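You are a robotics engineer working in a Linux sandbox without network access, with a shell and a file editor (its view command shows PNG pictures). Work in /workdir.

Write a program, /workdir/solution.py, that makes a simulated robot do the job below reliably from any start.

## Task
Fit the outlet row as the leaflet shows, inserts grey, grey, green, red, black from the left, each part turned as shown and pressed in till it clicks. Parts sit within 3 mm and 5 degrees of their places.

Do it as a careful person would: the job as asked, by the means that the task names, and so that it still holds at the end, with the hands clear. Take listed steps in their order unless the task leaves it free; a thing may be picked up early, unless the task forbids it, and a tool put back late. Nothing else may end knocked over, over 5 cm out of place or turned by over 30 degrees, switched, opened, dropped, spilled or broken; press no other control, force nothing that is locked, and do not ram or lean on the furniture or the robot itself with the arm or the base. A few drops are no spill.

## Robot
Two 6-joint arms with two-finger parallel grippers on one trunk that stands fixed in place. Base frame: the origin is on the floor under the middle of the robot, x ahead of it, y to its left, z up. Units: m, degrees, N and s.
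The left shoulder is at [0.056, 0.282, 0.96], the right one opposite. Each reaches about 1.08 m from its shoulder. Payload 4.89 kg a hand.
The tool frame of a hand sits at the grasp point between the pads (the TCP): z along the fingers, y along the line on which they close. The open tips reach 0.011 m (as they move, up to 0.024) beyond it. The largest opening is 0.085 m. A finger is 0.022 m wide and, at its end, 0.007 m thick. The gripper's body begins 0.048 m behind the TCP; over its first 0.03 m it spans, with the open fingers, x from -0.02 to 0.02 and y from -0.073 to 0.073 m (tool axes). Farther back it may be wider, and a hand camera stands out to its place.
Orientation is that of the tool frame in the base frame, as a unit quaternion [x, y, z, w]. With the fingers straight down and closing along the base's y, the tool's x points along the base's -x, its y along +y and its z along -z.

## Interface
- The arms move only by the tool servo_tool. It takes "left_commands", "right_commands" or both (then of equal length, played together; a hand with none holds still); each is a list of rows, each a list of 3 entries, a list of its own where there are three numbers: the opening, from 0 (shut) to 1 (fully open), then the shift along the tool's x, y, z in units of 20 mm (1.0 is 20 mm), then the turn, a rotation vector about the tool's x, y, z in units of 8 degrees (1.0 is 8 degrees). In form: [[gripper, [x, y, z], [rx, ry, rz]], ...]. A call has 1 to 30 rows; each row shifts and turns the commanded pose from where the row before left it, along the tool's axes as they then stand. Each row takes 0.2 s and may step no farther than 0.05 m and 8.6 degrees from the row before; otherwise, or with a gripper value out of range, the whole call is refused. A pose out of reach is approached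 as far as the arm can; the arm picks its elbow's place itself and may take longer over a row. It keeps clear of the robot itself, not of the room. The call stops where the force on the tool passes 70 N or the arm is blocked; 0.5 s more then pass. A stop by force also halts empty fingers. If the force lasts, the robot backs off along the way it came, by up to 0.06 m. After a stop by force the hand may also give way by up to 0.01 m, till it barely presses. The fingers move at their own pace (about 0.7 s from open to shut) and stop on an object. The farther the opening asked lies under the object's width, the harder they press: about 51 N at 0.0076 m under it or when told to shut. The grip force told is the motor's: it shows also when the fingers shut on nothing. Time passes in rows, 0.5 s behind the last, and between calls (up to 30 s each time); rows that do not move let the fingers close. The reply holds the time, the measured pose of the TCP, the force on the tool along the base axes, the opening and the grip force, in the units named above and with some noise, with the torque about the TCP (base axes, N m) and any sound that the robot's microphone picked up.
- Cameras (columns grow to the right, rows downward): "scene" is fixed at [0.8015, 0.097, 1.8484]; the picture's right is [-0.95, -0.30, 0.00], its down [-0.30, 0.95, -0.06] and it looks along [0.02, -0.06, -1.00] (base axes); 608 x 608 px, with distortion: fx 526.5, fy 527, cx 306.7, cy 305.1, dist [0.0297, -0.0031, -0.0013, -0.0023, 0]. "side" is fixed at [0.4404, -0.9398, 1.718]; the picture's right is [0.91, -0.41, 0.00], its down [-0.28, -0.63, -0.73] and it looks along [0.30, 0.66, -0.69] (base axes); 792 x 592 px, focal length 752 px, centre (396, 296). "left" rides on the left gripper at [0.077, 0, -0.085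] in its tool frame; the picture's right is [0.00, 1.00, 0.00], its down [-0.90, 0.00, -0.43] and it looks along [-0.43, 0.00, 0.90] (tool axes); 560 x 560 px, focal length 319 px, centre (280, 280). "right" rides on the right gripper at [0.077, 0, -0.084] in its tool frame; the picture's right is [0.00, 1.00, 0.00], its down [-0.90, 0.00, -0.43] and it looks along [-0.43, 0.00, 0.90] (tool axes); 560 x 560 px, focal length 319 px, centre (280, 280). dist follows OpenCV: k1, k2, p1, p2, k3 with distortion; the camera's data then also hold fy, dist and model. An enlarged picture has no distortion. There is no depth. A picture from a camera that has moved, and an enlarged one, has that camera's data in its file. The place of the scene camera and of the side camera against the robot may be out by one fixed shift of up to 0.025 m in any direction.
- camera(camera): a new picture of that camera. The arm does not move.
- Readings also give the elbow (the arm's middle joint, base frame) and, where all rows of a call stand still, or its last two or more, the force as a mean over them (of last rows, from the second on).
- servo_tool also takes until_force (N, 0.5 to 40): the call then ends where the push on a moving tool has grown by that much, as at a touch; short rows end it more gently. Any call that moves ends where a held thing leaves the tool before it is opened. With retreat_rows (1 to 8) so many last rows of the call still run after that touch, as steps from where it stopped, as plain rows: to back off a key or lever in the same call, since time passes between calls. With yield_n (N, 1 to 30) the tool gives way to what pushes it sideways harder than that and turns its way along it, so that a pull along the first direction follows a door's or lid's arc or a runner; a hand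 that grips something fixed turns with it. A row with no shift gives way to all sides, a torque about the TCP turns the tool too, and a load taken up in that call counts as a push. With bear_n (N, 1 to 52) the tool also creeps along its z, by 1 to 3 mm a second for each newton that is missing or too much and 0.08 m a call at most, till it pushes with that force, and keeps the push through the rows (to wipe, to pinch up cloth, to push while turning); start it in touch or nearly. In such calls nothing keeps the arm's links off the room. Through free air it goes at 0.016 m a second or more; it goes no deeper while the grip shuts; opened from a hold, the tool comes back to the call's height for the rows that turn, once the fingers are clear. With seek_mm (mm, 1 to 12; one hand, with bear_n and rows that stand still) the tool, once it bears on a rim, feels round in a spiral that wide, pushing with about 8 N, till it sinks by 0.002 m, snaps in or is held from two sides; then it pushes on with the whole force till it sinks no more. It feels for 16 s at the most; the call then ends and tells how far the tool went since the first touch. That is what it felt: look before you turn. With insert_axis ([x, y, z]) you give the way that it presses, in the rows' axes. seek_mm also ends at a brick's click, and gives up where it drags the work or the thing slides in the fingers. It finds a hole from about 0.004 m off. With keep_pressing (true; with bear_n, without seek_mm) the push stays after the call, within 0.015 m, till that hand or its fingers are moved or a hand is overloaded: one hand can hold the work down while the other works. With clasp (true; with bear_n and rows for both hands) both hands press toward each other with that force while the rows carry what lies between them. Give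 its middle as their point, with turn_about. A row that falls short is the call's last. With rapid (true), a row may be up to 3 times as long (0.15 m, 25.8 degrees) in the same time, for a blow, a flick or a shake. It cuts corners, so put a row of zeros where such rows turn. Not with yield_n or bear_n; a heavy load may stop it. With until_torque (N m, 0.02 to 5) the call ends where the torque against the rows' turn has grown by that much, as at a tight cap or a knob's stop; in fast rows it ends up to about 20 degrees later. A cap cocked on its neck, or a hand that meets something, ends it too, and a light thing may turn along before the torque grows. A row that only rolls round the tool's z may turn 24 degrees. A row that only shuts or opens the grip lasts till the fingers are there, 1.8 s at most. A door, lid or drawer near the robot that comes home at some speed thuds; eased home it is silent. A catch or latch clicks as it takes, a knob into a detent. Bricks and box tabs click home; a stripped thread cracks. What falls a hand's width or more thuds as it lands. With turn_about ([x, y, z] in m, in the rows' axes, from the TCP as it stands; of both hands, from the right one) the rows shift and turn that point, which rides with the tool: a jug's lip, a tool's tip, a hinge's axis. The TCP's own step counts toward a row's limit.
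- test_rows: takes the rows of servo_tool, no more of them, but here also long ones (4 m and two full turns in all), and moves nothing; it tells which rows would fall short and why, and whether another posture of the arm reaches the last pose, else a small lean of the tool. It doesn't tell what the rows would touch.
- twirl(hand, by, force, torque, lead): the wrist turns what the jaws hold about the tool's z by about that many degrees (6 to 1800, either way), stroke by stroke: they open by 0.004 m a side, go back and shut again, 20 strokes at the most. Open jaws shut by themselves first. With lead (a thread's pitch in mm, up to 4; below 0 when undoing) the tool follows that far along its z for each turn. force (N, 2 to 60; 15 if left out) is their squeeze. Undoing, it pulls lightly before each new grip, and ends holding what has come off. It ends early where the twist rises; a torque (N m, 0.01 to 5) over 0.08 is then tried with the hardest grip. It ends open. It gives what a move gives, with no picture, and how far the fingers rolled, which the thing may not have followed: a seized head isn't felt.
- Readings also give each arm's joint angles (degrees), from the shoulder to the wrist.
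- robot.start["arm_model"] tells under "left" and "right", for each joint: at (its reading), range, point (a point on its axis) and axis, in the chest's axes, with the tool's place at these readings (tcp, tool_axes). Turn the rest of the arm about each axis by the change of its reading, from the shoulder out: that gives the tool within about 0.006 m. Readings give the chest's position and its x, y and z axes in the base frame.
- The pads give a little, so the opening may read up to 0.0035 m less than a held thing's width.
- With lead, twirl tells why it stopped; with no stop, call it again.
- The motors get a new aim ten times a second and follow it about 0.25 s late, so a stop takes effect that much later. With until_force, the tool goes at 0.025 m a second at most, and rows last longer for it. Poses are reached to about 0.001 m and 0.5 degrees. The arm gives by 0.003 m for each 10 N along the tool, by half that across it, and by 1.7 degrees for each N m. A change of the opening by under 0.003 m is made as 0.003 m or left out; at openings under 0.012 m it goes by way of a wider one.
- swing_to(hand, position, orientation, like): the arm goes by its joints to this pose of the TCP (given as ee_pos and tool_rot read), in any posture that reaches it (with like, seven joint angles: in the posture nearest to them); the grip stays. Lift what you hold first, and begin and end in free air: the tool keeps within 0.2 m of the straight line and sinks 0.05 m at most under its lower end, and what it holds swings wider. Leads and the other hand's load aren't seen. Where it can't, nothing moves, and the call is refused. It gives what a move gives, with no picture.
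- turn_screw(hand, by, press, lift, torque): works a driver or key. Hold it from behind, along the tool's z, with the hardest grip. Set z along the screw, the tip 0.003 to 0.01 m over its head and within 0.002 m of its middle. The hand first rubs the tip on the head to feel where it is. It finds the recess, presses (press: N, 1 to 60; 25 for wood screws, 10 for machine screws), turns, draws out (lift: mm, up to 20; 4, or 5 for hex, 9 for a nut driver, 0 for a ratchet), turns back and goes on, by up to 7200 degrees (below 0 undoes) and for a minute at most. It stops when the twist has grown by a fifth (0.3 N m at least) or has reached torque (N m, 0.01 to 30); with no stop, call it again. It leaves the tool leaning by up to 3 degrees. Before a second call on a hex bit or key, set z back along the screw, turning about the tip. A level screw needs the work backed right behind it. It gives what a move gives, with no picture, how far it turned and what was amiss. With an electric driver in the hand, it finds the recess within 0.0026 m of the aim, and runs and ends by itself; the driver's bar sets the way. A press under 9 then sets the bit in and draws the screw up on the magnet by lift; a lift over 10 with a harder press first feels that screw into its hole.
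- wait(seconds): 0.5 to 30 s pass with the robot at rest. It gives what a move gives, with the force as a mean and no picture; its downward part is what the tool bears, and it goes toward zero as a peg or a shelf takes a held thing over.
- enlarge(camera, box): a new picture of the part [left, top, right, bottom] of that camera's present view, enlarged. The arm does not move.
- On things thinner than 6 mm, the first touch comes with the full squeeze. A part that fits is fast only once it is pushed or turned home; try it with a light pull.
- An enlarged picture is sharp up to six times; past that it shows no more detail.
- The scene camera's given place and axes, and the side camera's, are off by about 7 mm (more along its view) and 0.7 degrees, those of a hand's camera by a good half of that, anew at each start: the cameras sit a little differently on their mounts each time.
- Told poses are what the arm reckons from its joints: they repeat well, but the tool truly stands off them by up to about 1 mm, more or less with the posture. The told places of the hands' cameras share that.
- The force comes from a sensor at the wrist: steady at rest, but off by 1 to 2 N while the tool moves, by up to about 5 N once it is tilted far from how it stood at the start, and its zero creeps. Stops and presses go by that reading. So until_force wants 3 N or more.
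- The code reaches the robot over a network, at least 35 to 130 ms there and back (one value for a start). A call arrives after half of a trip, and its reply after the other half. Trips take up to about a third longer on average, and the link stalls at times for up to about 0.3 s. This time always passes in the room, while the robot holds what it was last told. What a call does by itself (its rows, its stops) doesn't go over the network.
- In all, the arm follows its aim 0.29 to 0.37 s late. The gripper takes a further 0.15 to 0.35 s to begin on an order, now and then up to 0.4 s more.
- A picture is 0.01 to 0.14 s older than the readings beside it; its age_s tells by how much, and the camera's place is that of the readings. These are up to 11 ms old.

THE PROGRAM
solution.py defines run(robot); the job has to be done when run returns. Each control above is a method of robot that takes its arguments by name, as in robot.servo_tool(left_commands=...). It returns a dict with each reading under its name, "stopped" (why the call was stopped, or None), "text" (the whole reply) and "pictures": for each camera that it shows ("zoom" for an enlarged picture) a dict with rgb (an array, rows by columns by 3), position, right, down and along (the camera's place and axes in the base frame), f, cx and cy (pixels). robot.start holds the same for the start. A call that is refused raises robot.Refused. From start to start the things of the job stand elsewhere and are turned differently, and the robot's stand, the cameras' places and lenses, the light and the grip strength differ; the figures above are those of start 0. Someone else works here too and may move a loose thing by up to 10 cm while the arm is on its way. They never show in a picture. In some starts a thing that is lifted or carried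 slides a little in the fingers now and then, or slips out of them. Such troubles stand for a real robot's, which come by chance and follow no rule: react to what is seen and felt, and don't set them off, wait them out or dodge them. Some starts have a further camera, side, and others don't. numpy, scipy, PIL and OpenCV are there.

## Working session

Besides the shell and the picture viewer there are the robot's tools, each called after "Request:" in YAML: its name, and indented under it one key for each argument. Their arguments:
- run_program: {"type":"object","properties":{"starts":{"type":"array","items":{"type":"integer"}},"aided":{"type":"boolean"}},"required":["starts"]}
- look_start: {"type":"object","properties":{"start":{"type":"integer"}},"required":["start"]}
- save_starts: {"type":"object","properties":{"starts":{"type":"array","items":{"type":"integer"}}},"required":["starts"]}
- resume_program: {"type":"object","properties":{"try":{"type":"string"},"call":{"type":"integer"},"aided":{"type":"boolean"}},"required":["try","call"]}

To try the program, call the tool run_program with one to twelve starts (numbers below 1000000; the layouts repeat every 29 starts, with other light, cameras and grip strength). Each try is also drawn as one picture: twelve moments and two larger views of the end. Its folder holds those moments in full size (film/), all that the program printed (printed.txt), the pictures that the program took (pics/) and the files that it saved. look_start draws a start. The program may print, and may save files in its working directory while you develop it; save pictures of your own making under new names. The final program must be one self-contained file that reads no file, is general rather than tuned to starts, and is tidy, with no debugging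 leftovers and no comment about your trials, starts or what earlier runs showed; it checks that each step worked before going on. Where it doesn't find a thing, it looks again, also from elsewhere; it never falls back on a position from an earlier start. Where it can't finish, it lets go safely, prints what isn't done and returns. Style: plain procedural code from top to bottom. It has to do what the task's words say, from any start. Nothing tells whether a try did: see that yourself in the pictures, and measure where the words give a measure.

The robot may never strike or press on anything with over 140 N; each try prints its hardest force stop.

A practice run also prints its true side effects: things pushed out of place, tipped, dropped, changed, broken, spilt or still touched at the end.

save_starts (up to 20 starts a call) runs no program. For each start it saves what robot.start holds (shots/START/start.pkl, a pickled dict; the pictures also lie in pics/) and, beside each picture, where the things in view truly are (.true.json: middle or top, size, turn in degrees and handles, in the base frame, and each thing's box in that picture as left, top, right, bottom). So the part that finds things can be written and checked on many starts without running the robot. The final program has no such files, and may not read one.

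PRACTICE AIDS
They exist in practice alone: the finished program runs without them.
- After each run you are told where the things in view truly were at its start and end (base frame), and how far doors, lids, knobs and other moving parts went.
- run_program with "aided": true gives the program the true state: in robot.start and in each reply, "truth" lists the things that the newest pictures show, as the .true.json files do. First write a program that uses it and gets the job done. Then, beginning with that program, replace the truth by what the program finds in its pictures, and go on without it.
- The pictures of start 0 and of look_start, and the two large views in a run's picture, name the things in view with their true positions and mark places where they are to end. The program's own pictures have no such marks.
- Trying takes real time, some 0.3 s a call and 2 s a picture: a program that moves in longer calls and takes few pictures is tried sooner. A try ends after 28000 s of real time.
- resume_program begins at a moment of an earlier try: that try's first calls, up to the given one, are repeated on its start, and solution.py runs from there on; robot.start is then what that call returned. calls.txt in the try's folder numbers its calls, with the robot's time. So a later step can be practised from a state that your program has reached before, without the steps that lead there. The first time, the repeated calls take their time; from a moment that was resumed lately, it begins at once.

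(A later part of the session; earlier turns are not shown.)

```bash
cd /workdir && cat src/c_vision.py src/d_find.py
```

```text
# ---------------------------------------------------------------- seeing

def told_lens(picture):
    pose = shift(*np.multiply(picture["position"], 1000))
    axes = np.transpose([picture["right"], picture["down"], picture["along"]])
    pose[:3, :3] = Rotation.from_matrix(axes).as_matrix()
    return pose


def view_of(picture, hand):
    told = told_lens(picture)
    view = dict(told=told, pose=told @ cell["mount"][hand], f=picture["f"],
                centre=np.array([picture["cx"], picture["cy"]]) - 0.5,
                image=cv2.GaussianBlur(picture["rgb"].astype(np.float32), (0, 0), 0.8),
                hidden=np.zeros(picture["rgb"].shape[:2], np.uint8))
    for piece in hand_blocks(opening(hand)):
        hide(view, placed(tool(hand), piece))
    return view


def look(hand):
    return view_of(ask("camera", camera=hand)["pictures"][hand], hand)


def look_closely(hand, points):
    """An enlarged picture that holds the points."""
    first = cell["start"]["pictures"][hand]
    wide = dict(pose=tool(hand) @ cell["lens"][hand] @ cell["mount"][hand],
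                f=first["f"], centre=np.array([first["cx"], first["cy"]]))
    pixels, size = project(wide, points)[0], first["rgb"].shape[0]
    half = np.clip(np.ptp(pixels, axis=0).max() / 2 + 12, size / 12, size / 2)
    middle = np.clip((pixels.min(0) + pixels.max(0)) / 2, half, size - half)
    box = [int(round(v)) for v in np.r_[middle - half, middle + half]]
    return view_of(ask("enlarge", camera=hand, box=box)["pictures"]["zoom"], hand)


def project(view, points):
    local = placed(inv(view["pose"]), points)
    depth = np.maximum(local[..., 2], 1.0)
    return local[..., :2] / depth[..., None] * view["f"] + view["centre"], depth


def hide(view, corners):
    """Mark what a convex body covers in the picture."""
    hull = cv2.convexHull(np.clip(project(view, corners)[0], -20000, 20000).astype(np.int32))
    cv2.fillConvexPoly(view["hidden"], hull, 1)
    cv2.polylines(view["hidden"], [hull], True, 1, 7)


def sample(image, pixels, border=0):
    pixels = np.atleast_3d(pixels.astype(np.float32)) if pixels.ndim > 2 else pixels.astype(np.float32)[None]
    return cv2.remap(image, pixels, None, cv2.INTER_LINEAR, borderValue=border)


def in_sight(view, points):
    return sample(view["hidden"], project(view, points)[0], 1)[0] == 0


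def trace(view, edges, pose, reach):
    """Look for each edge sample within the reach. Gives the samples' places, for each the normal
    of the plane through the lens and the edge found, and which were in sight and which found."""
    points = placed(pose, edges[:, :3])
    outward = edges[:, 3:5] @ pose[:3, :2].T
    facing = ((view["pose"][:3, 3] - points) * outward).sum(1) * edges[:, 6] > 0
    points = points - np.outer(facing * np.abs(edges[:, 6]), pose[:3, 2])
    pixels, depth = project(view, points)
    along = project(view, points + 0.1 * np.cross(pose[:3, 2], outward))[0] - pixels
    along /= norm(along, axis=1)[:, None] + 1e-9
    across = along[:, ::-1] * [1, -1]
    across *= np.sign(((project(view, points + 0.1 * outward)[0] - pixels) * across).sum(1))[:, None]
    span = max(2, int(round(reach * view["f"] / np.median(depth))))
    steps = np.arange(-span - 2, span + 3)
    strip = pixels[:, None] + across[:, None] * steps[:, None]
    profile = sum(sample(view["image"], strip + side * along[:, None]) for side in (-1.5, 0, 1.5)) / 3
    change = (profile[:, 2:] - profile[:, :-2]) / 2
    strength = np.where(edges[:, 5:6] * change.sum(2) < 0, 0, norm(change, axis=2))
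    middle, before, after = strength[:, 1:-1], strength[:, :-2], strength[:, 2:]
    peaks = np.where((middle >= before) & (middle >= after), middle, 0)
    best = np.arange(len(edges)), (peaks * np.exp(-(steps[2:-2] / span) ** 2)).argmax(1)
    bend = np.minimum(before[best] + after[best] - 2 * middle[best], -1e-6)
    found_at = pixels + across * (steps[2:-2][best[1]] + (before[best] - after[best]) / (2 * bend))[:, None]
    rays = np.c_[(found_at - view["centre"]) / view["f"], np.ones(len(edges))]
    planes = np.cross(rays, np.c_[along, np.zeros(len(edges))]) @ view["pose"][:3, :3].T
    planes /= norm(planes, axis=1)[:, None] + 1e-9
    seen = ~sample(view["hidden"], strip, 1).any(1)
    return points, planes, seen, seen & (peaks[best] > 2.5 + 0.012 * profile.mean((1, 2)))


def grain(view, pose):
    """The distance from an edge that still counts as lying on it."""
    return 0.25 + 0.6 * norm(pose[:3, 3] - view["pose"][:3, 3]) / view["f"]


def support(view, edges, pose, slack=1.0):
    """The share of the edge samples in sight that the picture bears out, in the worse of the two directions."""
    near = slack * grain(view, pose)
    points, planes, seen, found = trace(view, edges, pose, 1.5 * near)
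    on_edge = found & (np.abs(((points - view["pose"][:3, 3]) * planes).sum(1)) < near)
    lengthwise = np.abs(edges[:, 3]) < np.abs(edges[:, 4])
    return min(on_edge[group].sum() / max(seen[group].sum(), 0.4 * min(group.sum(), 60))
               for group in (lengthwise, ~lengthwise))


# How far a fit may leave its first guess: in x, y, z, and turning about them.
LYING = (10, 10, 0.05, 0.01, 0.01, 10)
LEVEL = (10, 10, 10, 0.01, 0.01, 10)
FREE = (10, 10, 10, 5, 5, 10)


def fit(view, edges, guess, freedom, reach=3.0):
    """The pose near the guess at which the edges lie on those in the picture."""
    pose, lens = guess, view["pose"][:3, 3]
    near = grain(view, guess)
    stiffness = 1 / np.square(freedom)
    for span in np.geomspace(max(reach, near), near, 6):
        points, planes, _, found = trace(view, edges, pose, span)
        points, planes = points[found], planes[found]
        gaps = ((points - lens) * planes).sum(1)
        slope = np.c_[planes, np.radians(np.cross(points - pose[:3, 3], planes))]
        slope = np.c_[slope[:, :3] @ pose[:3, :3], slope[:, 3:] @ pose[:3, :3]]
        drift, step = np.r_[offset(guess, pose)], np.zeros(6)
        for scale in span * np.array([1, 0.5, 0.25, 0.2, 0.2]):
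            weight = 1 / (scale ** 2 + (gaps + slope @ step) ** 2)
            step = -np.linalg.solve(slope.T @ (slope * weight[:, None]) + np.diag(stiffness),
                                    slope.T @ (weight * gaps) + stiffness * drift)
        pose = pose @ twist(step[:3], step[3:])
    return pose


def propose(view, edges, floor, middle, span, yaws, count, grid=1.5):
    """Likely poses of a flat outline that lies on the floor height within the span round the middle."""
    steps = np.arange(-span, span + grid, grid)
    xs, ys = np.meshgrid(middle[0] + steps, middle[1] + steps)
    pixels = project(view, np.dstack([xs, ys, np.full_like(xs, floor + edges[0, 2])]))[0]
    blur = 0.4 * grid * view["f"] / (view["pose"][2, 3] - floor)
    flat = np.log(sample(cv2.GaussianBlur(view["image"], (0, 0), blur), pixels) + 25)
    dx, dy = cv2.Sobel(flat, -1, 1, 0, scale=1 / 8), cv2.Sobel(flat, -1, 0, 1, scale=1 / 8)
    field = np.dstack([(dx * dx - dy * dy).sum(2), 2 * (dx * dy).sum(2)])
    field /= norm(field, axis=2, keepdims=True) + 0.003
    field[cv2.dilate(sample(view["hidden"], pixels, 1), np.ones((3, 3))) > 0] = 0
    field = cv2.split(cv2.GaussianBlur(field, (0, 0), 0.7))
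    radius = int(norm(edges[:, :2], axis=1).max() / grid) + 2
    scores = []
    for yaw in yaws:
        cells = np.round(placed(turn(z=yaw), edges[:, :3])[:, 1::-1] / grid).astype(int) + radius
        doubled = 2 * (np.arctan2(edges[:, 4], edges[:, 3]) + np.radians(yaw))
        score = 0
        for layer, weights in zip(field, (np.cos(doubled), np.sin(doubled))):
            kernel = np.zeros((2 * radius + 1,) * 2, np.float32)
            np.add.at(kernel, tuple(cells.T), weights / len(edges))
            score = score + cv2.filter2D(layer, -1, kernel, borderType=cv2.BORDER_CONSTANT)
        scores.append(score)
    best, which = np.max(scores, 0), np.argmax(scores, 0)
    poses = []
    for _ in range(count):
        row, column = np.unravel_index(best.argmax(), best.shape)
        poses.append((best[row, column], shift(xs[row, column], ys[row, column], floor) @ turn(z=yaws[which[row, column]])))
        cv2.circle(best, (int(column), int(row)), max(3, min(radius // 2, 20)), -1, -1)
    return poses



# ---------------------------------------------------------------- finding the panel

def lens_on(point, distance, yaw, lean):
    """The tool pose from which the hand's camera looks at the point."""
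    return shift(*point) @ turn(z=yaw) @ turn(y=-lean) @ DOWN @ shift(*-(LENS + LENS_AXIS * distance))


def solve_mount(sightings, floor=None):
    """How the camera sits on its hand, and where the level panel is, from several looks at it."""
    probes = block((-120, 120), (-55, 55), (PANEL_TOP,))
    first = sightings[0][1]

    def unpack(x):
        x_y = first[:2, 3] + x[6:8]
        height = first[2, 3] + x[8] if floor is None else floor
        return twist(x[:3], x[3:6]), shift(*x_y, height) @ turn(z=heading(first) + x[9])

    def misfit(x):
        mount, panel = unpack(x)
        gaps = [placed(view["told"] @ mount @ inv(view["pose"]) @ seen, probes) - placed(panel, probes)
                for view, seen in sightings]
        return np.r_[np.ravel(gaps), x[:3] * 0.1, x[3:6]]

    answer = least_squares(misfit, np.zeros(10), loss="soft_l1", f_scale=0.5)
    return *unpack(answer.x), np.sqrt(np.mean(answer.fun[:-6] ** 2))


def spot_panel(hand):
    """A first idea of the panel's pose, from high above the bench."""
    for x, y in ((740, 90), (700, 30), (780, 140)):
        go(hand, shift(x, SIDE[hand] * y, 1000) @ DOWN)
        view = look(hand)
        guesses = [propose(view, OUTLINE["panel"], floor, (x + 80, 0), 330, np.arange(-110, -69, 2), 1, 3)[0]
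                   for floor in range(700, 781, 20)]
        panel = fit(view, OUTLINE["panel"], max(guesses, key=lambda guess: guess[0])[1], LEVEL, 8)
        if support(view, OUTLINE["panel"], panel) > 0.45:
            return panel
    raise Trouble("the panel was not found")


def measure_panel(hand):
    """Calibrate the hand's camera on the panel, and feel how high the panel's end is."""
    panel, side = spot_panel(hand), -SIDE[hand]
    sightings = []
    for yaw, lean in ((70, 10), (0, 25), (-70, 10), (0, 0), (35, 15), (-35, 15)):
        pose = lens_on(placed(panel, (side * 100, 0, PANEL_TOP)), 250, yaw, lean)
        if len(sightings) == 4 or not reachable(hand, pose):
            continue
        go(hand, pose)
        view = look_closely(hand, placed(panel, block((side * -20, side * 205), (-55, 55), (PANEL_TOP,))))
        seen = propose(view, OUTLINE["panel"], panel[2, 3], panel[:3, 3], 240, [heading(panel)], 1)[0][1]
        seen = fit(view, OUTLINE["panel"], fit(view, OUTLINE["panel"], seen, LEVEL, 6), FREE, 1.5)
        if support(view, OUTLINE["panel"], seen) > 0.45 and apart(seen, panel) < 20:
            sightings.append((view, seen))
    if len(sightings) < 3:
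        raise Trouble("the panel could not be measured")
    panel = solve_mount(sightings)[1]
    above = shift(*placed(panel, (side * 190, 0, PANEL_TOP + tip(0) + 10))) @ DOWN
    go(hand, shift(z=30) @ above, above, jaws=0)
    if not sink(hand, 20, step=1):
        raise Trouble("the panel is not where it was seen")
    floor = tool(hand)[2, 3] - tip(0) - PANEL_TOP
    rise(hand, 50, jaws=FULL_OPENING)
    cell["mount"][hand], cell["panel"][hand], _ = solve_mount(sightings, floor)


# ---------------------------------------------------------------- finding the parts

TOP = {"box": np.vstack([rectangle(63, 63, 44, 0), rectangle(40, 40, 44, 0)]),
       "insert": rectangle(24, 36, 36.6, 0), "jack": both(rectangle, 8, 0.5, 16.2, 0, y=6.5),
       "frame": both(rectangle, 340, 1, 12.4, 0, y=34.5), "cover": rectangle(47, 47, 13.3, 0)}
HUES = {"box": ["orange"], "insert": ["red", "green", "dark"], "jack": ["blue"], "frame": ["dark"], "cover": ["white"]}
YAWS = {"box": np.arange(0, 90, 5), "insert": np.arange(0, 90, 5), "jack": np.arange(0, 180, 10),
        "frame": np.arange(-120, -59, 2), "cover": np.arange(0, 90, 5)}


def colour_at(view, points):
    seen = points[in_sight(view, points)]
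    return np.median(sample(view["image"], project(view, seen)[0])[0], axis=0) + 8 if len(seen) else np.full(3, np.nan)


def hue_of(view, kind, pose, bench):
    """The colour of a part's top, judged against that of the bench."""
    red, green, blue = np.log(colour_at(view, placed(pose, TOP[kind][:, :3])) / bench)
    if red - green > 0.4 and blue - green > -0.05:
        return "red"
    if red - blue > 0.3:
        return "orange"
    if blue - red > 0.65 and blue - green > 0.35:
        return "blue"
    if green - red > 0.45:
        return "green"
    if blue - red > 0.1:
        return "white" if green > 0.1 else "dark"
    return None


def gap_to(part, points):
    """How far the points are from the block that holds the part; below 0 inside it."""
    size = np.array(SIZE[part["kind"]])
    beyond = np.abs(placed(inv(part["pose"]), points) - (0, 0, size[2] / 2)) - size / 2
    return norm(np.maximum(beyond, 0), axis=-1) + np.minimum(beyond.max(-1), 0)


def overlap(a, b):
    return any(gap_to(one, placed(other["pose"], OUTLINE[other["kind"]][:, :3] * (0.8, 0.8, 0.3))).min() < 0
               for one, other in ((a, b), (b, a)))


def as_in_leaflet(pose, hand):
    """Of the two headings at which a part looks the same, the one that needs less turning, clockwise by choice."""
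    relative = heading(inv(cell["panel"][hand]) @ pose)
    return pose if -40.5 <= relative < 139.5 else pose @ turn(z=180)


def inspect(hand, kind, guess, colours=None, freedom=LYING):
    """Look closely at what may be a part: gives its colour and exact pose, or None."""
    view = look_closely(hand, corners_of({"kind": kind, "pose": guess}))
    shade(view, hand, guess)
    choices = []
    for quarter in (0,) if kind in ("box", "frame") else (0, 90):
        rough = fit(view, OUTLINE[kind], guess @ turn(z=quarter), freedom, 4)
        for colour in colours or MARKS.get(kind, [None]):
            part = {"kind": kind, "colour": colour}
            pose = fit(view, edges_of(part), rough, freedom, 1)
            scores = [support(view, OUTLINE[kind], pose, 1.5)]
            scores += [support(view, MARKS[kind][colour], pose, 1.5)] if kind in MARKS else []
            choices.append((scores, {**part, "pose": as_in_leaflet(pose, hand)}))
    scores, part = max(choices, key=lambda choice: sum(choice[0]))
    note("inspect", hand, kind, part["colour"], fmt(part["pose"]), np.round(scores, 2), np.round(sorted(sum(c[0]) for c in choices)[::-1][1:2], 2))
    return part if min(scores) > 0.5 else None


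def shade(view, hand, pose):
    """Mark what the panel hides of a part that lies on the bench."""
    panel = cell["panel"][hand]
    if pose[2, 3] < panel[2, 3] + 5:
        for x, y, width, depth in [(0, 0, 410, 110)] if cell["fitted"] else STRIPS:
            hide(view, placed(panel @ shift(x, y), block((-width / 2, width / 2), (-depth / 2, depth / 2), (39, PANEL_TOP))))


def forget(part):
    cell["loose"] = [other for other in cell["loose"] if other is not part]


def remember(part):
    cell["loose"] = [other for other in cell["loose"] if not overlap(part, other)] + [part]


def still_there(view, part):
    edges = OUTLINE[part["kind"]]
    return support(view, edges, fit(view, edges, part["pose"], LYING, 2.5), 1.3)


def scan(hand):
    """Add the parts that the hand's camera sees from where it is to the map of loose parts."""
    view, panel = look(hand), cell["panel"][hand]
    bench = colour_at(view, placed(panel, block(range(-450, 451, 10), range(-160, 171, 10), (0,))))
    shade(view, hand, panel)
    for kind in SIZE:
        if kind not in [step[0] for step in cell["to_do"]]:
            continue
        middle = view["pose"][:3, 3] + view["pose"][:3, 2] * 200
        for score, pose in propose(view, OUTLINE[kind], panel[2, 3], middle, 280, YAWS[kind], 1 if kind == "frame" else 10):
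            if score < 0.25 or placed(inv(panel), pose[:3, 3])[1] > 260:
                continue
            pose = fit(view, OUTLINE[kind], pose, LYING, 10 if kind == "cover" else 3)
            hue, score = hue_of(view, kind, pose, bench), support(view, OUTLINE[kind], pose, 1.3)
            if hue not in HUES[kind] or score < (0.7 if kind == "frame" else 0.4):
                continue
            if any(still_there(view, part) > score - 0.1 for part in cell["loose"] if overlap(part, {"kind": kind, "pose": pose})):
                continue
            colours = {"red": ["red"], "green": ["green"], "dark": ["grey", "black"]}[hue] if kind == "insert" else None
            part = inspect(hand, kind, pose, colours)
            if part:
                remember(part)


def survey(hand, spots):
    for x, y, z in spots:
        go(hand, shift(x, SIDE[hand] * y, z) @ DOWN, jaws=FULL_OPENING)
        scan(hand)


SURVEY = [(760, 60, 1000), (760, 300, 980), (880, 330, 980)]
SECOND_SURVEY = [(840, 110, 930), (700, 170, 940), (720, 420, 960), (850, 470, 960), (870, 230, 930)]


def missing():
    """The kinds and colours of which fewer parts are known than are still to be fitted."""
    known = Counter((part["kind"], part["colour"]) for part in cell["loose"])
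    return Counter(step[:2] for step in cell["to_do"]) - known


def search(wanted, near):
    """Look for the wanted kinds of part from ever more places, the nearest to the given pose first."""
    spots = [(hand, spot) for spots in (SURVEY, SECOND_SURVEY)
             for hand in sorted(SIDE, key=lambda hand: -SIDE[hand] * near[1, 3])
             for spot in sorted(spots, key=lambda spot: apart(shift(spot[0] - 50, SIDE[hand] * spot[1]), near))]
    for hand, spot in spots:
        if not any(missing()[name] for name in wanted):
            return
        call_up(hand)
        rise(hand, spot[2] - tool(hand)[2, 3])
        survey(hand, [spot])
```

```bash
cd /workdir && cat src/e_handle.py
```

```text
# ---------------------------------------------------------------- choosing a grip

# Ways to hold a part: the fingertips' height above its underside, the width between the pads, the
# most that the hand may lean, and the quarter turns at which the fingers may stand round it.
ALL_ROUND = (0, 90, 180, 270)
HOLDS = {"box": [(33.0, 69.3, 30, ALL_ROUND)],
         "insert": [(18.0, 69.0, 30, ALL_ROUND), (31.5, 44.5, 0, ALL_ROUND)],
         "jack": [(9.7, 17.0, 30, (0, 180))],
         "frame": [(7.4, 14.8, 30, (90, 270))],
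         "cover": [(6.8, 55.0, 30, ALL_ROUND)]}


def grips_for(kind):
    """Each grip has the tool's pose in the part's frame, the width held and the opening that clears it."""
    for rank, (height, width, most_lean, quarters) in enumerate(HOLDS[kind]):
        leans = [lean for lean in (0, 10, -10, 15, -15, 20, -20, 25, -25, 30, -30) if abs(lean) <= most_lean]
        for lean, quarter, x in itertools.product(leans, quarters, (35.5, -35.5) if kind == "frame" else (0,)):
            pose = shift(x, 0, height) @ turn(z=quarter) @ turn(y=-lean) @ DOWN @ shift(z=-tip(width))
            yield {"pose": pose, "height": height, "width": width, "open": width + (5 if kind == "jack" else 8),
                   "lean": abs(lean), "cost": abs(lean) + 40 * rank}


def clearance(hand, pose, jaws, part):
    """The least gap between the hand, coming straight down to the pose, and anything but the part."""
    points = placed(pose, hand_points(jaws))
    panel = cell["panel"][hand]
    blocks = [(other["pose"], SIZE[other["kind"]]) for other in cell["loose"] + cell["fitted"] if other is not part]
    blocks += [(panel @ shift(x, y), (width, depth, PANEL_TOP)) for x, y, width, depth in STRIPS]
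    leaflet = panel @ shift(y=195) @ turn(x=59) @ shift(y=150, z=-10)
    gaps = []
    for origin, (width, depth, height) in blocks + [(leaflet, (530, 300, 10))]:
        local = placed(inv(origin), points)
        beyond = np.c_[np.abs(local[:, :2]) - (width / 2, depth / 2), local[:, 2] - height]
        gaps.append((norm(np.maximum(beyond, 0), axis=1) + np.minimum(beyond.max(1), 0)).min())
    return min(gaps)


def carry_height(hand):
    return cell["panel"][hand][2, 3] + PANEL_TOP + 38


def lifted(hand, pose, grip):
    """The tool pose that holds the part above the given pose of it, high enough to clear everything."""
    return shift(z=max(carry_height(hand) - pose[2, 3], 30)) @ pose @ grip["pose"]


def wrist_turn(pose):
    return abs(heading(pose @ DOWN))


def plan(part, goal, most_lean, least_gap=1.5):
    """The best hand and grip for taking the part to the goal, which is given in the panel's frame."""
    options = []
    for hand, grip, quarter in itertools.product(SIDE, grips_for(part["kind"]), ALL_ROUND if part["kind"] == "box" else (0,)):
        start, end = part["pose"] @ turn(z=quarter), cell["panel"][hand] @ goal
        turns = [wrist_turn(pose @ grip["pose"]) for pose in (start, end)]
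        if grip["lean"] <= most_lean and max(turns) < 140:
            options.append((grip["cost"] + 0.06 * sum(turns) - 0.01 * SIDE[hand] * (start[1, 3] + end[1, 3]), hand, grip, start, end))
    for _, hand, grip, start, end in sorted(options, key=lambda option: option[0]):
        if (reachable(hand, lifted(hand, start, grip), lifted(hand, end, grip), start @ grip["pose"], end @ grip["pose"])
                and clearance(hand, start @ grip["pose"], grip["open"], part) > least_gap):
            return hand, grip, start
    return None


# ---------------------------------------------------------------- picking up and setting down

def call_up(hand):
    """Clear the bench of the other hand."""
    other = OTHER[hand]
    if apart(tool(other), park_pose(other)) > 20:
        travel(other, park_pose(other))


def travel(hand, goal, jaws=None):
    """Go to the goal by way of a height at which the fingers clear everything."""
    floor = carry_height(hand) + 25
    stations = [shift(z=max(0, floor - pose[2, 3])) @ pose for pose in (tool(hand), goal)]
    go(hand, *stations, goal, jaws=jaws)


def pick(hand, part, grip, pose):
    """Take the part and lift it."""
    kind = part["kind"]
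    call_up(hand)
    headroom = max(68 - grip["height"], 45) if on_bench(part) else 35
    travel(hand, shift(z=headroom) @ pose @ grip["pose"], jaws=max(grip["open"], 45))
    seen = inspect(hand, kind, pose, [part["colour"]])
    if not seen:
        forget(part)
        raise Trouble(f"the {kind} is not where it was")
    part["pose"] = seen["pose"]
    pose = min((seen["pose"] @ turn(z=quarter) for quarter in ALL_ROUND), key=lambda turned: norm(offset(turned, pose)[1]))
    goal = pose @ grip["pose"]
    cell["jaws"][hand] = grip["open"]
    line_up(hand, shift(z=headroom - 12) @ goal)
    sink(hand, tool(hand)[2, 3] - goal[2, 3], 6, 3)
    if tool(hand)[2, 3] - goal[2, 3] > 3:
        forget(part)
        raise Trouble(f"the fingers met something on the way to the {kind}")
    set_jaws(hand, grip["width"] - 7)
    note("gripped", round(opening(hand), 1), cell["reply"][hand + "_gripper_force"], vec(tool(hand)[:3, 3] - goal[:3, 3]))
    forget(part)
    if not -4 < opening(hand) - grip["width"] < 2.5:
        raise Trouble(f"the fingers did not close on the {kind}")
    held = inv(grip["pose"])
    held[[0, 2], 3] = (inv(tool(hand)) @ pose)[[0, 2], 3]
    cell["load"] = {"hand": hand, "part": part, "grip": grip, "held": held}
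    go(hand, shift(z=lifted(hand, pose, grip)[2, 3] - goal[2, 3]) @ tool(hand), step=25)


def see_held():
    """Measure how the part sits in the fingers, in which it may have slid."""
    hand, part, grip, held = (cell["load"][key] for key in ("hand", "part", "grip", "held"))
    if opening(hand) < grip["width"] - 5:
        cell["load"] = None
        raise Trouble(f"the {part['kind']} slipped out of the fingers")
    guess, edges = tool(hand) @ held, edges_of(part)
    view = look_closely(hand, corners_of({**part, "pose": guess}))
    tipping = (5, 0.01) if abs(held[1, 0]) > 0.7 else (0.01, 5)
    firm = fit(view, edges, guess, LYING, 2.5)
    slid = max((fit(view, edges, guess, (10, 10, 10, *tipping, 10), reach) for reach in (2.5, 7)),
               key=lambda pose: support(view, edges, pose))
    pose = slid if support(view, edges, slid) > support(view, edges, firm) + 0.15 else firm
    note("held", vec(np.r_[offset(guess, firm)][[0, 1, 5]], 2), round(support(view, edges, firm), 2), "SLID" if pose is slid else "free", vec(np.r_[offset(guess, slid)]), round(support(view, edges, slid), 2))
    if support(view, edges, pose, 1.5) < 0.45:
        raise Trouble(f"the {part['kind']} sits badly in the fingers")
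    cell["load"]["held"] = inv(tool(hand)) @ pose


def let_go(height):
    """Open the fingers where the part now rests, and rise."""
    load, cell["load"] = cell["load"], None
    hand, part = load["hand"], load["part"]
    pose = tool(hand) @ load["held"]
    part["pose"] = as_in_leaflet(shift(*pose[:3, 3]) @ turn(z=heading(pose)), hand)
    cell["loose"].append(part)
    set_jaws(hand, load["grip"]["width"] + 5)
    rise(hand, height)


def on_bench(part):
    return part["pose"][2, 3] < cell["panel"]["left"][2, 3] + 5


def foot_of(part):
    """Points round the part's outline, just above the bench."""
    sides = placed(part["pose"], rectangle(*SIZE[part["kind"]][:2], 0, 0)[:, :3])
    return np.vstack([sides, corners_of(part)[::2]]) + (0, 0, 5)


def room_round(part, pose):
    """The least gap between the part, standing on the bench at the pose, and the other parts."""
    there = {**part, "pose": pose}
    return min([min(gap_to(other, foot_of(there)).min(), gap_to(there, foot_of(other)).min())
                for other in cell["loose"] if other is not part and on_bench(other)] + [100])


def gap_to_panel(part):
    return gap_to({"kind": "panel", "pose": cell["panel"]["left"]}, foot_of(part)).min()


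def free_spots(part, near):
    """Places on the bench, in the panel's frame, with room to grip the part again; the handiest first."""
    panel, spots = cell["panel"]["left"], []
    for x, y in itertools.product(range(-390, 391, 15), range(-150, 151, 10)):
        there = {**part, "pose": panel @ shift(x, y)}
        if abs(y) + SIZE[part["kind"]][1] / 2 < 170 and gap_to_panel(there) > 22:
            spots.append((apart(there["pose"], near), shift(x, y)))
    spots.sort(key=lambda spot: spot[0])
    return (spot for _, spot in spots if room_round(part, panel @ spot) > 20)


def set_down(spot):
    hand, part, grip, held = (cell["load"][key] for key in ("hand", "part", "grip", "held"))
    pose = cell["panel"][hand] @ spot
    go(hand, lifted(hand, pose, grip), shift(z=30) @ pose @ inv(held))
    sink(hand, 40, 5, 3)
    note("set down", vec((tool(hand) @ held)[:3, 3] - pose[:3, 3]))
    let_go(60)
    part["pose"][2, 3] = pose[2, 3]


def set_aside():
    """Put what is held on the nearest free spot."""
    hand, part, grip = (cell["load"][key] for key in ("hand", "part", "grip"))
    for spot in free_spots(part, tool(hand)):
        pose = cell["panel"][hand] @ spot
        if (reachable(hand, lifted(hand, pose, grip), pose @ grip["pose"])
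                and clearance(hand, pose @ grip["pose"], grip["open"], part) > 5):
            return set_down(spot)
    raise Trouble(f"there is no room to set the {part['kind']} down")


def relay(part, goal):
    """Move the part to a spot from which one hand can take it to the goal. Tells whether that could be done."""
    panel = cell["panel"]["left"]
    for spot in itertools.islice(free_spots(part, panel @ shift(goal[0, 3], -120)), 0, 60, 6):
        way = plan(part, spot, 30)
        pose, part["pose"] = part["pose"], panel @ spot
        onward = way and plan(part, goal, MOST_LEAN[part["kind"]])
        part["pose"] = pose
        if onward:
            note("relay", way[0], way[1]["lean"], vec(spot[:3, 3]))
            pick(way[0], part, *way[1:])
            set_down(spot)
            return True
    return False


# ---------------------------------------------------------------- touching and sliding

def pressing_point(part):
    """The opening with which to press on a part, and the fingertips' place on it."""
    if part["kind"] == "insert":
        return 0, shift(z=30.3 if part["colour"] == "grey" else 36.5)
    return {"box": (0, shift(z=4.1)), "jack": (0, shift(z=16.2)),
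            "frame": (0, shift(35.5, 0, 12.4)), "cover": (41, shift(z=13.3))}[part["kind"]]


def touch(first_hand, part, towards=(0, 0, 0)):
    """Rest the fingertips on the part, if need be off its middle in the given direction.
    Gives the hand that does so and how much higher than thought the part lies."""
    jaws, point = pressing_point(part)
    stances = sorted((part["pose"] @ point @ turn(z=quarter) for quarter in ALL_ROUND), key=lambda pose: abs(heading(pose)))
    headroom = SIZE[part["kind"]][2] - point[2, 3] + 10
    if on_bench(part):
        headroom = PANEL_TOP + 8 - point[2, 3]
    for lean, aside, stance, hand in itertools.product((0, 10, 20), (0, 3, 6, 10, 15), stances[:3], (first_hand, OTHER[first_hand])):
        pose = shift(*np.multiply(towards, aside)) @ stance @ turn(y=-lean) @ DOWN @ shift(z=-tip(jaws))
        if reachable(hand, pose, shift(z=headroom + 30) @ pose) and clearance(hand, pose, jaws, part) > 1.5:
            break
    else:
        raise Trouble(f"the fingers cannot get at the {part['kind']}")
    call_up(hand)
    if apart(tool(hand), pose) > 50:
        travel(hand, shift(z=headroom + 10) @ pose, jaws=jaws)
    else:
        go(hand, shift(z=max(headroom + 10, tool(hand)[2, 3] - pose[2, 3])) @ pose, jaws=jaws)
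    line_up(hand, shift(z=headroom) @ pose, twisted=0.5)
    if not sink(hand, headroom + 8, 4, 2):
        forget(part)
        raise Trouble(f"the {part['kind']} is not under the fingers")
    return hand, tool(hand)[2, 3] - pose[2, 3]


def drag(hand, part, target):
    """Slide and turn the part to the target with the fingertips resting on it."""
    way = target[:3, 3] - part["pose"][:3, 3]
    hand, excess = touch(hand, part, way / max(norm(way), 1))
    note("drag", hand, round(excess, 1), vec(way), round(heading(inv(part["pose"]) @ target), 2))
    if excess > 4:
        forget(part)
        raise Trouble(f"the fingers met something above the {part['kind']}")
    end = target @ inv(part["pose"]) @ tool(hand)
    servo(hand, line(tool(hand), end, 2.5) + [end] * 2, bear_n=6)
    note("dragged", vec(np.r_[offset(end, tool(hand))]))
    part["pose"] = target
    rise(hand, 70 - pressing_point(part)[1][2, 3] if on_bench(part) else 30)
    return hand


def hand_for(pose):
    return "left" if pose[1, 3] > 0 else "right"


def slide_clear(part):
    """Slide a part that cannot be gripped and lifted where it lies to where it can."""
    panel, start = cell["panel"]["left"], part["pose"]
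    least_room, depth = min(room_round(part, start), 4) - 0.5, gap_to_panel(part)
    for distance, angle in itertools.product((20, 35, 50, 65), range(0, 360, 45)):
        way = panel[:3, :3] @ turn(z=angle)[:3, 0] * distance
        path = [shift(*way * share) @ start for share in (0.25, 0.5, 0.75, 1)]
        along_tunnel = depth > -1.5 or angle % 180 == 0
        if (along_tunnel and gap_to_panel({**part, "pose": path[-1]}) > 8
                and np.abs(placed(inv(panel), foot_of({**part, "pose": path[-1]}))[:, 1]).max() < 175
                and all(room_round(part, pose) > least_room and gap_to_panel({**part, "pose": pose}) > min(depth, 4) - 0.5 for pose in path)
                and any(clearance("left", path[-1] @ grip["pose"], grip["open"], part) > 6
                        for grip in grips_for(part["kind"]) if grip["cost"] == 0)):
            drag(hand_for(start), part, path[-1])
            return
    raise Trouble(f"the {part['kind']} cannot be got at")


def in_tunnel(part):
    x, y, _ = placed(inv(cell["panel"]["left"]), part["pose"][:3, 3])
    return on_bench(part) and abs(x) < 185 and abs(y) < 40


def fish_out(part):
    """Take a jack that lies under the panel out through the nearest opening."""
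    hand = hand_for(part["pose"])
    for _ in range(4):
        panel = cell["panel"][hand]
        lies = inv(panel) @ part["pose"]
        middle = panel @ shift(min(SLOT_X, key=lambda x: abs(x - lies[0, 3]))) @ turn(z=90 * round(heading(lies) / 90))
        if apart(middle, part["pose"]) < 1.5 and norm(offset(middle, part["pose"])[1]) < 6:
            break
        hand = drag(hand, part, middle)
        seen = inspect(hand, "jack", middle)
        if not seen:
            forget(part)
            raise Trouble("the jack under the panel is out of sight")
        part["pose"] = seen["pose"]
    for spot in itertools.islice(free_spots(part, part["pose"]), 20):
        way = plan(part, spot, 0, least_gap=-6)
        if way:
            pick(way[0], part, *way[1:])
            return set_aside()
    raise Trouble("the jack under the panel cannot be reached")
```

```bash
cd /workdir && echo ---53; cut -c1-260 runs/029_start53/dbg.txt | head -90; echo ---32; tail -40 runs/029_start32/dbg.txt | cut -c1-260; for s in 29 31 39 49; do echo --- $s; grep -E "TROUBLE|SLID|NO CLICK|pop|left the" runs/029_start$s/dbg.txt | cut -c1-200; done
```

```text
---53
  inspect left box None [705.4 88.4 739.5] yaw -95.8 [1.] []
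  inspect left box None [664.7 -15.7 739.5] yaw 5.9 [1.] []
  inspect left box None [696.2 -113.7 739.5] yaw 8.0 [0.97] []
  inspect left box None [863.2 246.4 739.4] yaw -109.8 [1.] []
  inspect left insert green [696.5 204.1 739.5] yaw -77.5 [1. 1.] [1.]
  inspect left insert grey [717.7 302.2 739.4] yaw 1.0 [0.91 1.  ] [1.11]
  inspect left frame None [937.9 -13.0 739.3] yaw -88.9 [0.9] []
  inspect left insert black [675.7 413.1 739.5] yaw -73.6 [1. 1.] [1.08]
  inspect left insert red [919.5 361.8 739.5] yaw 9.0 [0.88 1.  ] [0.88]
  inspect left insert grey [817.5 373.1 739.5] yaw -95.0 [0.85 1.  ] [1.1]
  inspect right box None [918.5 -255.2 740.2] yaw 7.2 [0.7] []
  inspect right jack None [707.9 -233.4 740.2] yaw -71.9 [0.71] [0.42]
  inspect right jack None [812.8 -132.8 740.2] yaw -94.1 [1.] [0.43]
  inspect right cover green [711.0 -307.6 740.2] yaw -111.9 [1. 1.] [1.]
  inspect right cover grey [828.3 -319.3 740.1] yaw -25.8 [1.   0.83] [1.46]
  inspect right cover grey [716.5 -405.5 740.2] yaw -64.6 [1. 1.] [1.5]
  inspect right cover red [839.2 -419.7 740.1] yaw 23.7 [0.46 0.17] [0.5]
  inspect right cover red [934.7 -404.5 740.1] yaw -119.2 [1.   0.83] [1.25]
  inspect right cover black [836.6 -420.5 740.2] yaw 23.7 [1. 1.] [1.]
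missing {} [820.1 -0.5 739.4] yaw -90.0 [819.9 -0.3 740.2] yaw -90.0
SNAP 61 ('box', None, 0.0)
  drag right -0.0 [7.1 -9.5 -0.0] 4.07
  dragged [0.4 0.5 -0.0 -0.1 -0.2 -0.1]
  inspect right jack None [819.8 -141.9 740.2] yaw -90.1 [1.] [0.42]
  inspect right jack None [819.6 -141.5 740.3] yaw -90.1 [1.] [0.42]
  gripped 16.7 32.3 [0.1 -0.3 -0.1]
  set down [0.6 0.2 -0.0]
  direct left 0 [705.4 88.4 789.6] yaw -5.8
  inspect left box None [705.8 88.6 739.6] yaw -95.8 [1.] []
  gripped 69.1 28.3 [0.1 0.1 -0.7]
  held [-1.46 -0.72 -0.22] 0.39 SLID [0.1 5.8 -5.3 0.6 0.0 -0.0] 0.76
  goal [-0.13 -0.34 0.00] 0.84
  left over 42.4 of 42.0 [0.2 0.3 -42.4 -0.1 0.2 -0.2]
   94 157s l [817.4 -1.7 841.9] F [0.1 1.3 0.7] w 69.1 28 ('bear_n', 10) ('seek_mm', 3) ('insert_axis', [-0.013995244256810134, -0.0020278904939133287, 0.9999000053997086]) the left tool went since the first touch: [0.0025, -0.0017, -0.0041] stopped in row 3 (
  left over 37.9 [2.9 -1.4 37.9]
TROUBLE 99 40 the box does not lie in its place
SNAP 100 ('box', None, 0.0)
  direct right 0 [819.8 -0.4 830.9] yaw 0.0
  inspect right box None [818.4 1.8 780.8] yaw -90.1 [0.23] []
TROUBLE 103 41 the box is not where it was
SNAP 103 ('box', None, 0.0)
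  inspect right cover grey [937.3 -400.2 740.1] yaw -119.2 [0.5  0.17] [0.67]
  inspect left cover grey [1054.3 119.0 739.4] yaw -92.7 [0.54 0.  ] [0.54]
  direct right 0 [664.7 -15.7 789.6] yaw 5.9
  inspect right box None [665.1 -15.1 739.8] yaw -84.1 [0.98] []
  gripped 69.1 28.1 [0.3 0.4 -0.0]
  held [-1.78 0.36 -1.22] 0.03 free [-0.1 -14.6 11.7 0.8 -0.0 1.5] 0.0
TROUBLE 155 61 the box sits badly in the fingers
  set down [-0.1 0.8 -4.1]
SNAP 162 ('box', None, 0.0)
  inspect left box None [655.9 -1.7 739.5] yaw 1.8 [1.] []
  inspect left cover grey [1053.1 61.5 739.4] yaw -91.9 [0.42 0.  ] [0.42]
  inspect left cover grey [1054.2 118.8 739.4] yaw -92.6 [0.54 0.  ] [0.54]
  inspect left cover grey [1055.3 171.2 739.4] yaw -94.3 [0.27 0.  ] [0.27]
  direct right 0 [655.9 -1.7 789.6] yaw 1.8
  inspect right box None [656.8 -1.1 739.7] yaw -88.3 [0.98] []
  gripped 69.1 28.3 [0.0 1.0 -0.2]
  held [-3.34 1.44 -1.35] 0.03 free [0.1 -0.5 2.1 8.0 0.0 -1.2] 0.0
TROUBLE 215 83 the box sits badly in the fingers
  set down [-0.4 0.9 -4.5]
SNAP 221 ('box', None, 0.0)
  inspect left box None [656.1 -3.0 739.4] yaw 2.9 [1.] []
  inspect left cover grey [1054.1 118.8 739.4] yaw -92.5 [0.54 0.  ] [0.54]
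  inspect left cover grey [1053.7 171.3 739.4] yaw -94.5 [0.38 0.  ] [0.38]
  direct right 0 [656.1 -3.0 789.5] yaw 2.9
  inspect right box None [656.5 -2.3 739.7] yaw -87.0 [1.] []
  gripped 69.1 27.8 [0.3 -0.4 -0.1]
  held [0.03 0.45 -1.44] 0.0 SLID [0.2 2.0 2.0 -17.5 0.0 -1.9] 0.2
TROUBLE 272 104 the box sits badly in the fingers
  set down [0.4 0.3 -7.3]
END 0 fitted
---32
  inspect left cover grey [1036.7 19.8 739.5] yaw -101.1 [0.31 0.  ] [0.31]
  inspect left cover grey [1049.7 176.5 739.5] yaw -3.8 [0.35 0.  ] [0.35]
  inspect left cover grey [1049.0 166.1 739.5] yaw -95.2 [0.38 0.  ] [0.38]
TROUBLE 530 154 no cover was found
SNAP 530 ('cover', 'grey', -71.0)
  inspect left cover grey [1047.4 70.8 739.5] yaw -0.9 [0.31 0.  ] [0.31]
  inspect left cover black [1048.9 127.8 739.5] yaw 3.8 [0.38 0.  ] [0.35]
  inspect left cover green [1035.6 22.7 739.5] yaw -7.0 [0.31 0.  ] [0.31]
  inspect right cover grey [1044.4 -79.9 740.3] yaw -5.4 [0.35 0.  ] [0.35]
  inspect right cover grey [1045.3 -31.5 740.3] yaw 5.3 [0.35 0.  ] [0.35]
  inspect left cover grey [1049.5 176.7 739.5] yaw -3.7 [0.38 0.  ] [0.38]
  inspect left cover grey [1048.2 166.3 739.5] yaw -95.2 [0.5 0. ] [0.5]
  inspect left cover grey [1048.7 124.3 739.5] yaw -91.8 [0.5 0. ] [0.5]
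  inspect left cover grey [1037.0 19.5 739.5] yaw -101.2 [0.31 0.  ] [0.31]
  inspect left cover grey [1047.6 67.1 739.5] yaw -91.7 [0.42 0.  ] [0.42]
  inspect right cover grey [1054.7 -134.5 740.3] yaw -0.1 [0.5 0. ] [0.5]
  inspect right cover green [976.9 -367.9 740.3] yaw 28.7 [0.71 0.17] [0.86]
  inspect right cover grey [1043.3 -186.8 740.3] yaw 1.6 [0.42 0.  ] [0.42]
  inspect right cover grey [1042.9 -186.8 740.3] yaw 1.6 [0.42 0.  ] [0.42]
TROUBLE 584 184 no cover was found
SNAP 584 ('cover', 'grey', -71.0)
  inspect right cover grey [1042.5 -187.3 740.3] yaw -0.9 [0.59 0.  ] [0.59]
  inspect right cover grey [1045.1 -31.2 740.3] yaw 5.3 [0.35 0.  ] [0.35]
  inspect right cover grey [1044.1 -79.6 740.3] yaw -95.3 [0.38 0.  ] [0.38]
  inspect right cover grey [1044.6 -136.9 740.3] yaw -1.1 [0.31 0.  ] [0.31]
  inspect right cover grey [1046.7 27.1 740.3] yaw 5.5 [0.46 0.  ] [0.46]
  inspect left cover grey [1048.6 127.8 739.5] yaw -0.8 [0.31 0.  ] [0.31]
  inspect left cover grey [1047.6 70.6 739.5] yaw -0.9 [0.31 0.  ] [0.31]
  inspect left cover grey [1035.6 22.5 739.5] yaw -10.9 [0.27 0.  ] [0.27]
  inspect right cover grey [976.8 -367.7 740.3] yaw 28.7 [0.71 0.17] [0.87]
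  inspect right cover grey [1043.6 -186.7 740.3] yaw 1.5 [0.35 0.  ] [0.35]
  inspect right cover grey [1043.5 -186.6 740.3] yaw 1.5 [0.35 0.  ] [0.35]
  inspect right cover grey [1054.7 -134.7 740.3] yaw -0.2 [0.5 0. ] [0.5]
  inspect right cover red [1055.4 -197.3 740.3] yaw -105.0 [0.19 0.  ] [0.15]
  inspect left cover grey [1048.3 124.5 739.5] yaw -91.8 [0.5 0. ] [0.5]
  inspect left cover grey [1047.3 67.3 739.5] yaw -91.7 [0.42 0.  ] [0.42]
  inspect left cover grey [1048.8 178.4 739.5] yaw -0.9 [0.54 0.  ] [0.54]
  inspect left cover grey [1049.6 166.1 739.5] yaw -95.3 [0.42 0.  ] [0.42]
TROUBLE 641 217 no cover was found
END 14 fitted
--- 29
  held [0.39 0.28 -0.25] 0.81 SLID [0.4 -0.5 0.2 -0.7 0.0 -0.3] 1.0
TROUBLE 85 38 the box is not where it was
  held [0.16 0.09 -0.22] 0.79 SLID [0.2 -0.8 0.2 -0.7 0.0 -0.3] 1.0
  held [-0.40 0.33 0.32] 0.74 SLID [-0.4 -0.5 -0.2 -0.7 -0.0 0.3] 0.98
  held [0.67 0.66 -0.28] 0.63 SLID [0.7 -0.3 0.1 -0.9 0.0 -0.3] 0.98
  held [-0.58 0.44 0.14] 0.59 SLID [-0.2 0.8 -0.6 -0.1 -0.0 0.1] 0.76
  held [0.55 0.42 -0.14] 0.68 SLID [0.6 1.4 -0.8 0.1 0.0 0.4] 0.84
--- 31
  held [0.51 0.71 0.22] 0.63 SLID [0.2 -0.5 0.8 -0.8 0.0 0.1] 0.95
  held [0.21 0.33 -0.26] 0.69 SLID [0.2 -0.5 -0.2 -0.8 -0.0 -0.1] 1.0
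  held [-2.03 -0.19 0.29] 0.24 SLID [-0.3 -0.4 -5.6 -0.4 -0.0 0.2] 0.73
  held [0.30 -1.59 -0.95] 0.34 SLID [-0.4 0.0 -3.3 -0.2 -0.0 0.2] 0.8
   395 663s r [820.0 71.0 847.1] e [0.6 -0.4 -17.6] [-0.1 0.5 0.1] F [-0.6 -0.2 -0.7] w 41.2 0 stopped in row 3 (right hand): the held thing left the tool; the commanded pose is now the measured one
   416 696s r [819.3 0.0 847.7] e [-0.1 -0.2 -16.9] [-0.1 0.2 0.1] F [0.8 -0.7 -0.2] w 41.2 0 stopped in row 3 (right hand): the held thing left the tool; the commanded pose is now the measured one
   476 794s r [819.5 -140.7 849.6] e [-0.4 0.1 -14.7] [0.0 0.5 -0.0] F [0.1 0.1 -0.4] w 41.6 0 stopped in row 3 (right hand): the held thing left the tool; the commanded pose is now the measured one
--- 39
   141 238s l [942.6 243.4 879.8] e [-0.7 -0.3 -0.1] [-0.0 -0.2 -0.0] F [-0.5 0.6 0.2] w 62.4 0 stopped in row 5 (left hand): the held thing left the tool; the commanded pose is now the measured one
TROUBLE 141 44 the part slipped out of the fingers
TROUBLE 294 67 the insert is not where it was
  held [0.64 0.09 -0.01] 0.51 SLID [0.4 0.1 -0.4 -0.0 0.6 0.0] 0.69
  press right [-4.4 -4.6 -4.7 -4.8 -4.8 -4.9] NO CLICK
TROUBLE 398 84 the jack did not click
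   516 888s r [820.3 -0.1 847.8] e [-0.1 -0.0 -16.8] [0.0 0.1 -0.0] F [-0.2 0.3 -0.2] w 41.3 0 stopped in row 3 (right hand): the held thing left the tool; the commanded pose is now the measured one
   571 983s r [819.3 -141.6 849.2] e [-0.3 -0.1 -15.3] [-0.2 0.2 0.6] F [0.1 0.0 -0.1] w 41.3 0 stopped in row 3 (right hand): the held thing left the tool; the commanded pose is now the measured one
--- 49
  held [-0.02 0.19 -0.00] 0.66 SLID [-0.0 -0.7 0.1 -0.7 -0.0 -0.0] 0.92
  held [0.71 0.17 0.07] 0.73 SLID [0.7 -0.3 -0.3 -0.6 -0.0 0.2] 1.0
  held [-0.05 -2.22 0.01] 0.12 SLID [0.4 -0.5 -4.4 -0.5 0.0 -0.2] 0.83
  press right [-3.9 -4.0 -4.1 -4.2 -4.3 -4.3] NO CLICK
TROUBLE 336 73 the jack did not click
   419 722s l [820.2 141.2 847.9] e [0.1 0.3 -17.3] [0.0 0.2 -0.0] F [0.9 -0.1 0.6] w 42.3 0 stopped in row 2 (left hand): the held thing left the tool; the commanded pose is now the measured one
```

```bash
cd /workdir && grep -v "inspect .* cover .* \[10[0-9][0-9]" runs/029_start32/dbg.txt | sed -n '/frame., None/,$p' | cut -c1-330 | head -50; cat dev/showlog.py dev/last.py dev/off.py; python dev/showlog.py 029_start53 4 400 36 37 38 39 40 59 60 82 103
```

```text
SNAP 364 ('frame', None, 0.0)
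  direct right 15 [944.6 -42.3 770.3] yaw 1.2 tilt [-14.8 -0.3]
  inspect right frame None [951.8 -8.6 739.7] yaw -88.9 [0.89] []
  gripped 14.8 42.7 [0.3 -0.4 1.6]
  held [0.07 0.28 -0.05] 0.77 free [-0.9 -1.0 1.0 -0.6 0.0 -0.1] 0.75
  goal [0.19 -0.24 0.01] 0.62
  left over 0.5 of 13.0 [-0.2 -0.2 -0.5 -0.1 -0.1 0.2]
  press right [-0.1 -0.4 -0.6 -1.1] click
SNAP 388 ('cover', 'grey', -142.0)
  direct right 10 [824.9 -282.5 767.2] yaw 88.8 tilt [-0.2 -10.0]
  inspect right cover grey [825.5 -280.2 740.2] yaw -1.3 [1.   0.96] [1.54]
  gripped 54.7 41.3 [-0.5 0.2 -0.4]
  held [-0.11 0.78 -0.11] 0.91 free [-0.1 1.2 -0.4 0.1 0.0 0.0] 0.91
  goal [0.09 0.37 -0.00] 0.97
  left over 6.6 of 10.4 [-1.3 -0.0 -6.5 -0.2 0.2 0.4]
  press left [-0.5 -1.8] click
SNAP 408 ('cover', 'grey', -71.0)
  direct right 0 [699.0 -392.1 767.6] yaw 39.5
  inspect right cover grey [699.0 -392.5 740.3] yaw -50.5 [1. 1.] [1.5]
  gripped 54.7 41.8 [0.8 -0.3 0.3]
  held [-0.00 0.22 -0.03] 0.94 free [0.0 0.9 -0.9 0.3 0.0 -0.0] 0.94
  goal [-0.27 0.05 -0.00] 0.64
   419 745s r [820.9 70.8 839.9] e [0.1 -0.1 -0.7] [-0.1 0.2 -0.3] F [-0.4 0.5 0.4] w 44.1 0 stopped in row 2 (right hand): the held thing left the tool; the commanded pose is now the measured one
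TROUBLE 419 92 the part slipped out of the fingers
SNAP 420 ('cover', 'grey', -71.0)
  inspect right cover green [976.7 -368.0 740.3] yaw 28.7 [0.75 0.17] [0.92]
TROUBLE 477 125 no cover was found
SNAP 477 ('cover', 'grey', -71.0)
  inspect right cover green [977.0 -368.2 740.3] yaw 28.7 [0.75 0.17] [0.92]
TROUBLE 530 154 no cover was found
SNAP 530 ('cover', 'grey', -71.0)
  inspect right cover green [976.9 -367.9 740.3] yaw 28.7 [0.71 0.17] [0.86]
TROUBLE 584 184 no cover was found
SNAP 584 ('cover', 'grey', -71.0)
  inspect right cover grey [976.8 -367.7 740.3] yaw 28.7 [0.71 0.17] [0.87]
TROUBLE 641 217 no cover was found
END 14 fitted
import sys,pickle,numpy as np
from PIL import Image,ImageDraw
L=pickle.load(open(sys.argv[1]+'/log.pkl','rb'))
cols=int(sys.argv[2]);W=int(sys.argv[3])
idx=[int(a) for a in sys.argv[4:]]
if not idx: print([(i,l['tag']) for i,l in enumerate(L)]); sys.exit()
im=Image.new('RGB',(W*cols,W*((len(idx)+cols-1)//cols)))
for k,i in enumerate(idx):
    a=Image.fromarray(L[i]['pic']['rgb']).resize((W,W),Image.LANCZOS); ImageDraw.Draw(a).text((3,3),f"{i} {L[i]['tag']}",fill=(255,255,0))
    im.paste(a,((k%cols)*W,(k//cols)*W))
im.save('/tmp/m.png')
import sys,pickle,numpy as np
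from PIL import Image,ImageDraw
# last.py run cols W first [last]
L=pickle.load(open(sys.argv[1]+'/log.pkl','rb'))
cols=int(sys.argv[2]);W=int(sys.argv[3]);a=int(sys.argv[4]);b=int(sys.argv[5]) if len(sys.argv)>5 else None
idx=list(range(len(L)))[a:b]
im=Image.new('RGB',(W*cols,W*((len(idx)+cols-1)//cols)))
for k,i in enumerate(idx):
    a=Image.fromarray(L[i]['pic']['rgb']).resize((W,W),Image.LANCZOS); ImageDraw.Draw(a).text((3,3),f"{i} {L[i]['tag']} {L[i]['read']['time_s']}",fill=(255,255,0))
    im.paste(a,((k%cols)*W,(k//cols)*W))
im.save('/tmp/m.png')
import pickle,sys,glob,json,time,os
os.chdir('/workdir')
def note(*a): pass
for f in sorted(glob.glob('src/[a-z]_*.py')): exec(compile(open(f).read(),f,'exec'))
class Fake: pass
def load(run):
    L=pickle.load(open(run+'/log.pkl','rb'))
    r=Fake(); n=int(run.split('start')[-1].split('_')[0].rstrip('/')); r.start=pickle.load(open(f'shots/{n if n<40 else n%29}/start.pkl','rb')); begin(r)
    return L
def truth(run):
    n=int(run.split('start')[-1].split('_')[0].rstrip('/'))%29
    return json.load(open(f'shots/{n}/pics/000_scene.true.json'))['things']
def V(l,own=False):
    cell['reply']=l['read']
    if own: cell['mount'][l['cam']]=l['mount']
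    v=view_of(l['pic'],l['cam']); v['rgb']=l['pic']['rgb']; return v
def fmt(p): return f"{np.round(p[:3,3],2)} yaw {heading(p):.2f} tilt {np.round(np.degrees(p[:2,2]),2)}"
def overlay(v,items=(),mask=True):
    im=v['rgb'][...,::-1].copy()
    if mask:
        cs,_=cv2.findContours(v['hidden'],cv2.RETR_LIST,cv2.CHAIN_APPROX_SIMPLE); cv2.drawContours(im,cs,-1,(255,0,255),1)
    for e,p in items:
        for u in project(v,placed(p,e[:,:3]))[0]: cv2.circle(im,tuple(int(round(a*16)) for a in np.clip(u,-999,2000)),16,(0,255,0),-1,cv2.LINE_AA,4)
    return im
def sheet(ims,cols=3,W=560):
    ims=[cv2.resize(i,(W,W),interpolation=cv2.INTER_AREA) for i in ims]
    while len(ims)%cols: ims.append(ims[0]*0)
    cv2.imwrite('/tmp/m.png',np.vstack([np.hstack(ims[i:i+cols]) for i in range(0,len(ims),cols)]))
def flat(v,pose,z,half=45,res=0.125):
    """Picture resampled on the plane at height z of the part's frame; rows are +y downward, columns +x."""
    s=np.arange(-half,half+1e-6,res);X,Y=np.meshgrid(s,s)
    im=sample(np.ascontiguousarray(v['rgb']),project(v,placed(pose,np.dstack([X,Y,np.full_like(X,z)])))[0])
    return im[...,::-1].copy()
def profile(v,pose,z,axis,lo,hi,off,w=3):
    s=np.arange(lo,hi,0.02);o=np.linspace(off-w,off+w,9);S,O=np.meshgrid(s,o)
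    P=np.dstack([S,O,np.full_like(S,z)] if axis==0 else [O,S,np.full_like(S,z)])
    pr=sample(v['image'],project(v,placed(pose,P))[0]).mean(0)
    pr=cv2.GaussianBlur(pr,(1,0),sigmaX=0.1,sigmaY=4)
    d=np.gradient(pr,axis=0)*50;m=norm(d,axis=1)
    return [(round(float(s[i]),2),int(m[i]*np.sign(d[i].sum()))) for i in range(1,len(s)-1) if m[i]>m[i-1] and m[i]>=m[i+1] and m[i]>12]Traceback (most recent call last):
  File "/workdir/dev/showlog.py", line 3, in <module>
    L=pickle.load(open(sys.argv[1]+'/log.pkl','rb'))
                  ~~~~^^^^^^^^^^^^^^^^^^^^^^^^^^^^^
FileNotFoundError: [Errno 2] No such file or directory: '029_start53/log.pkl'
```

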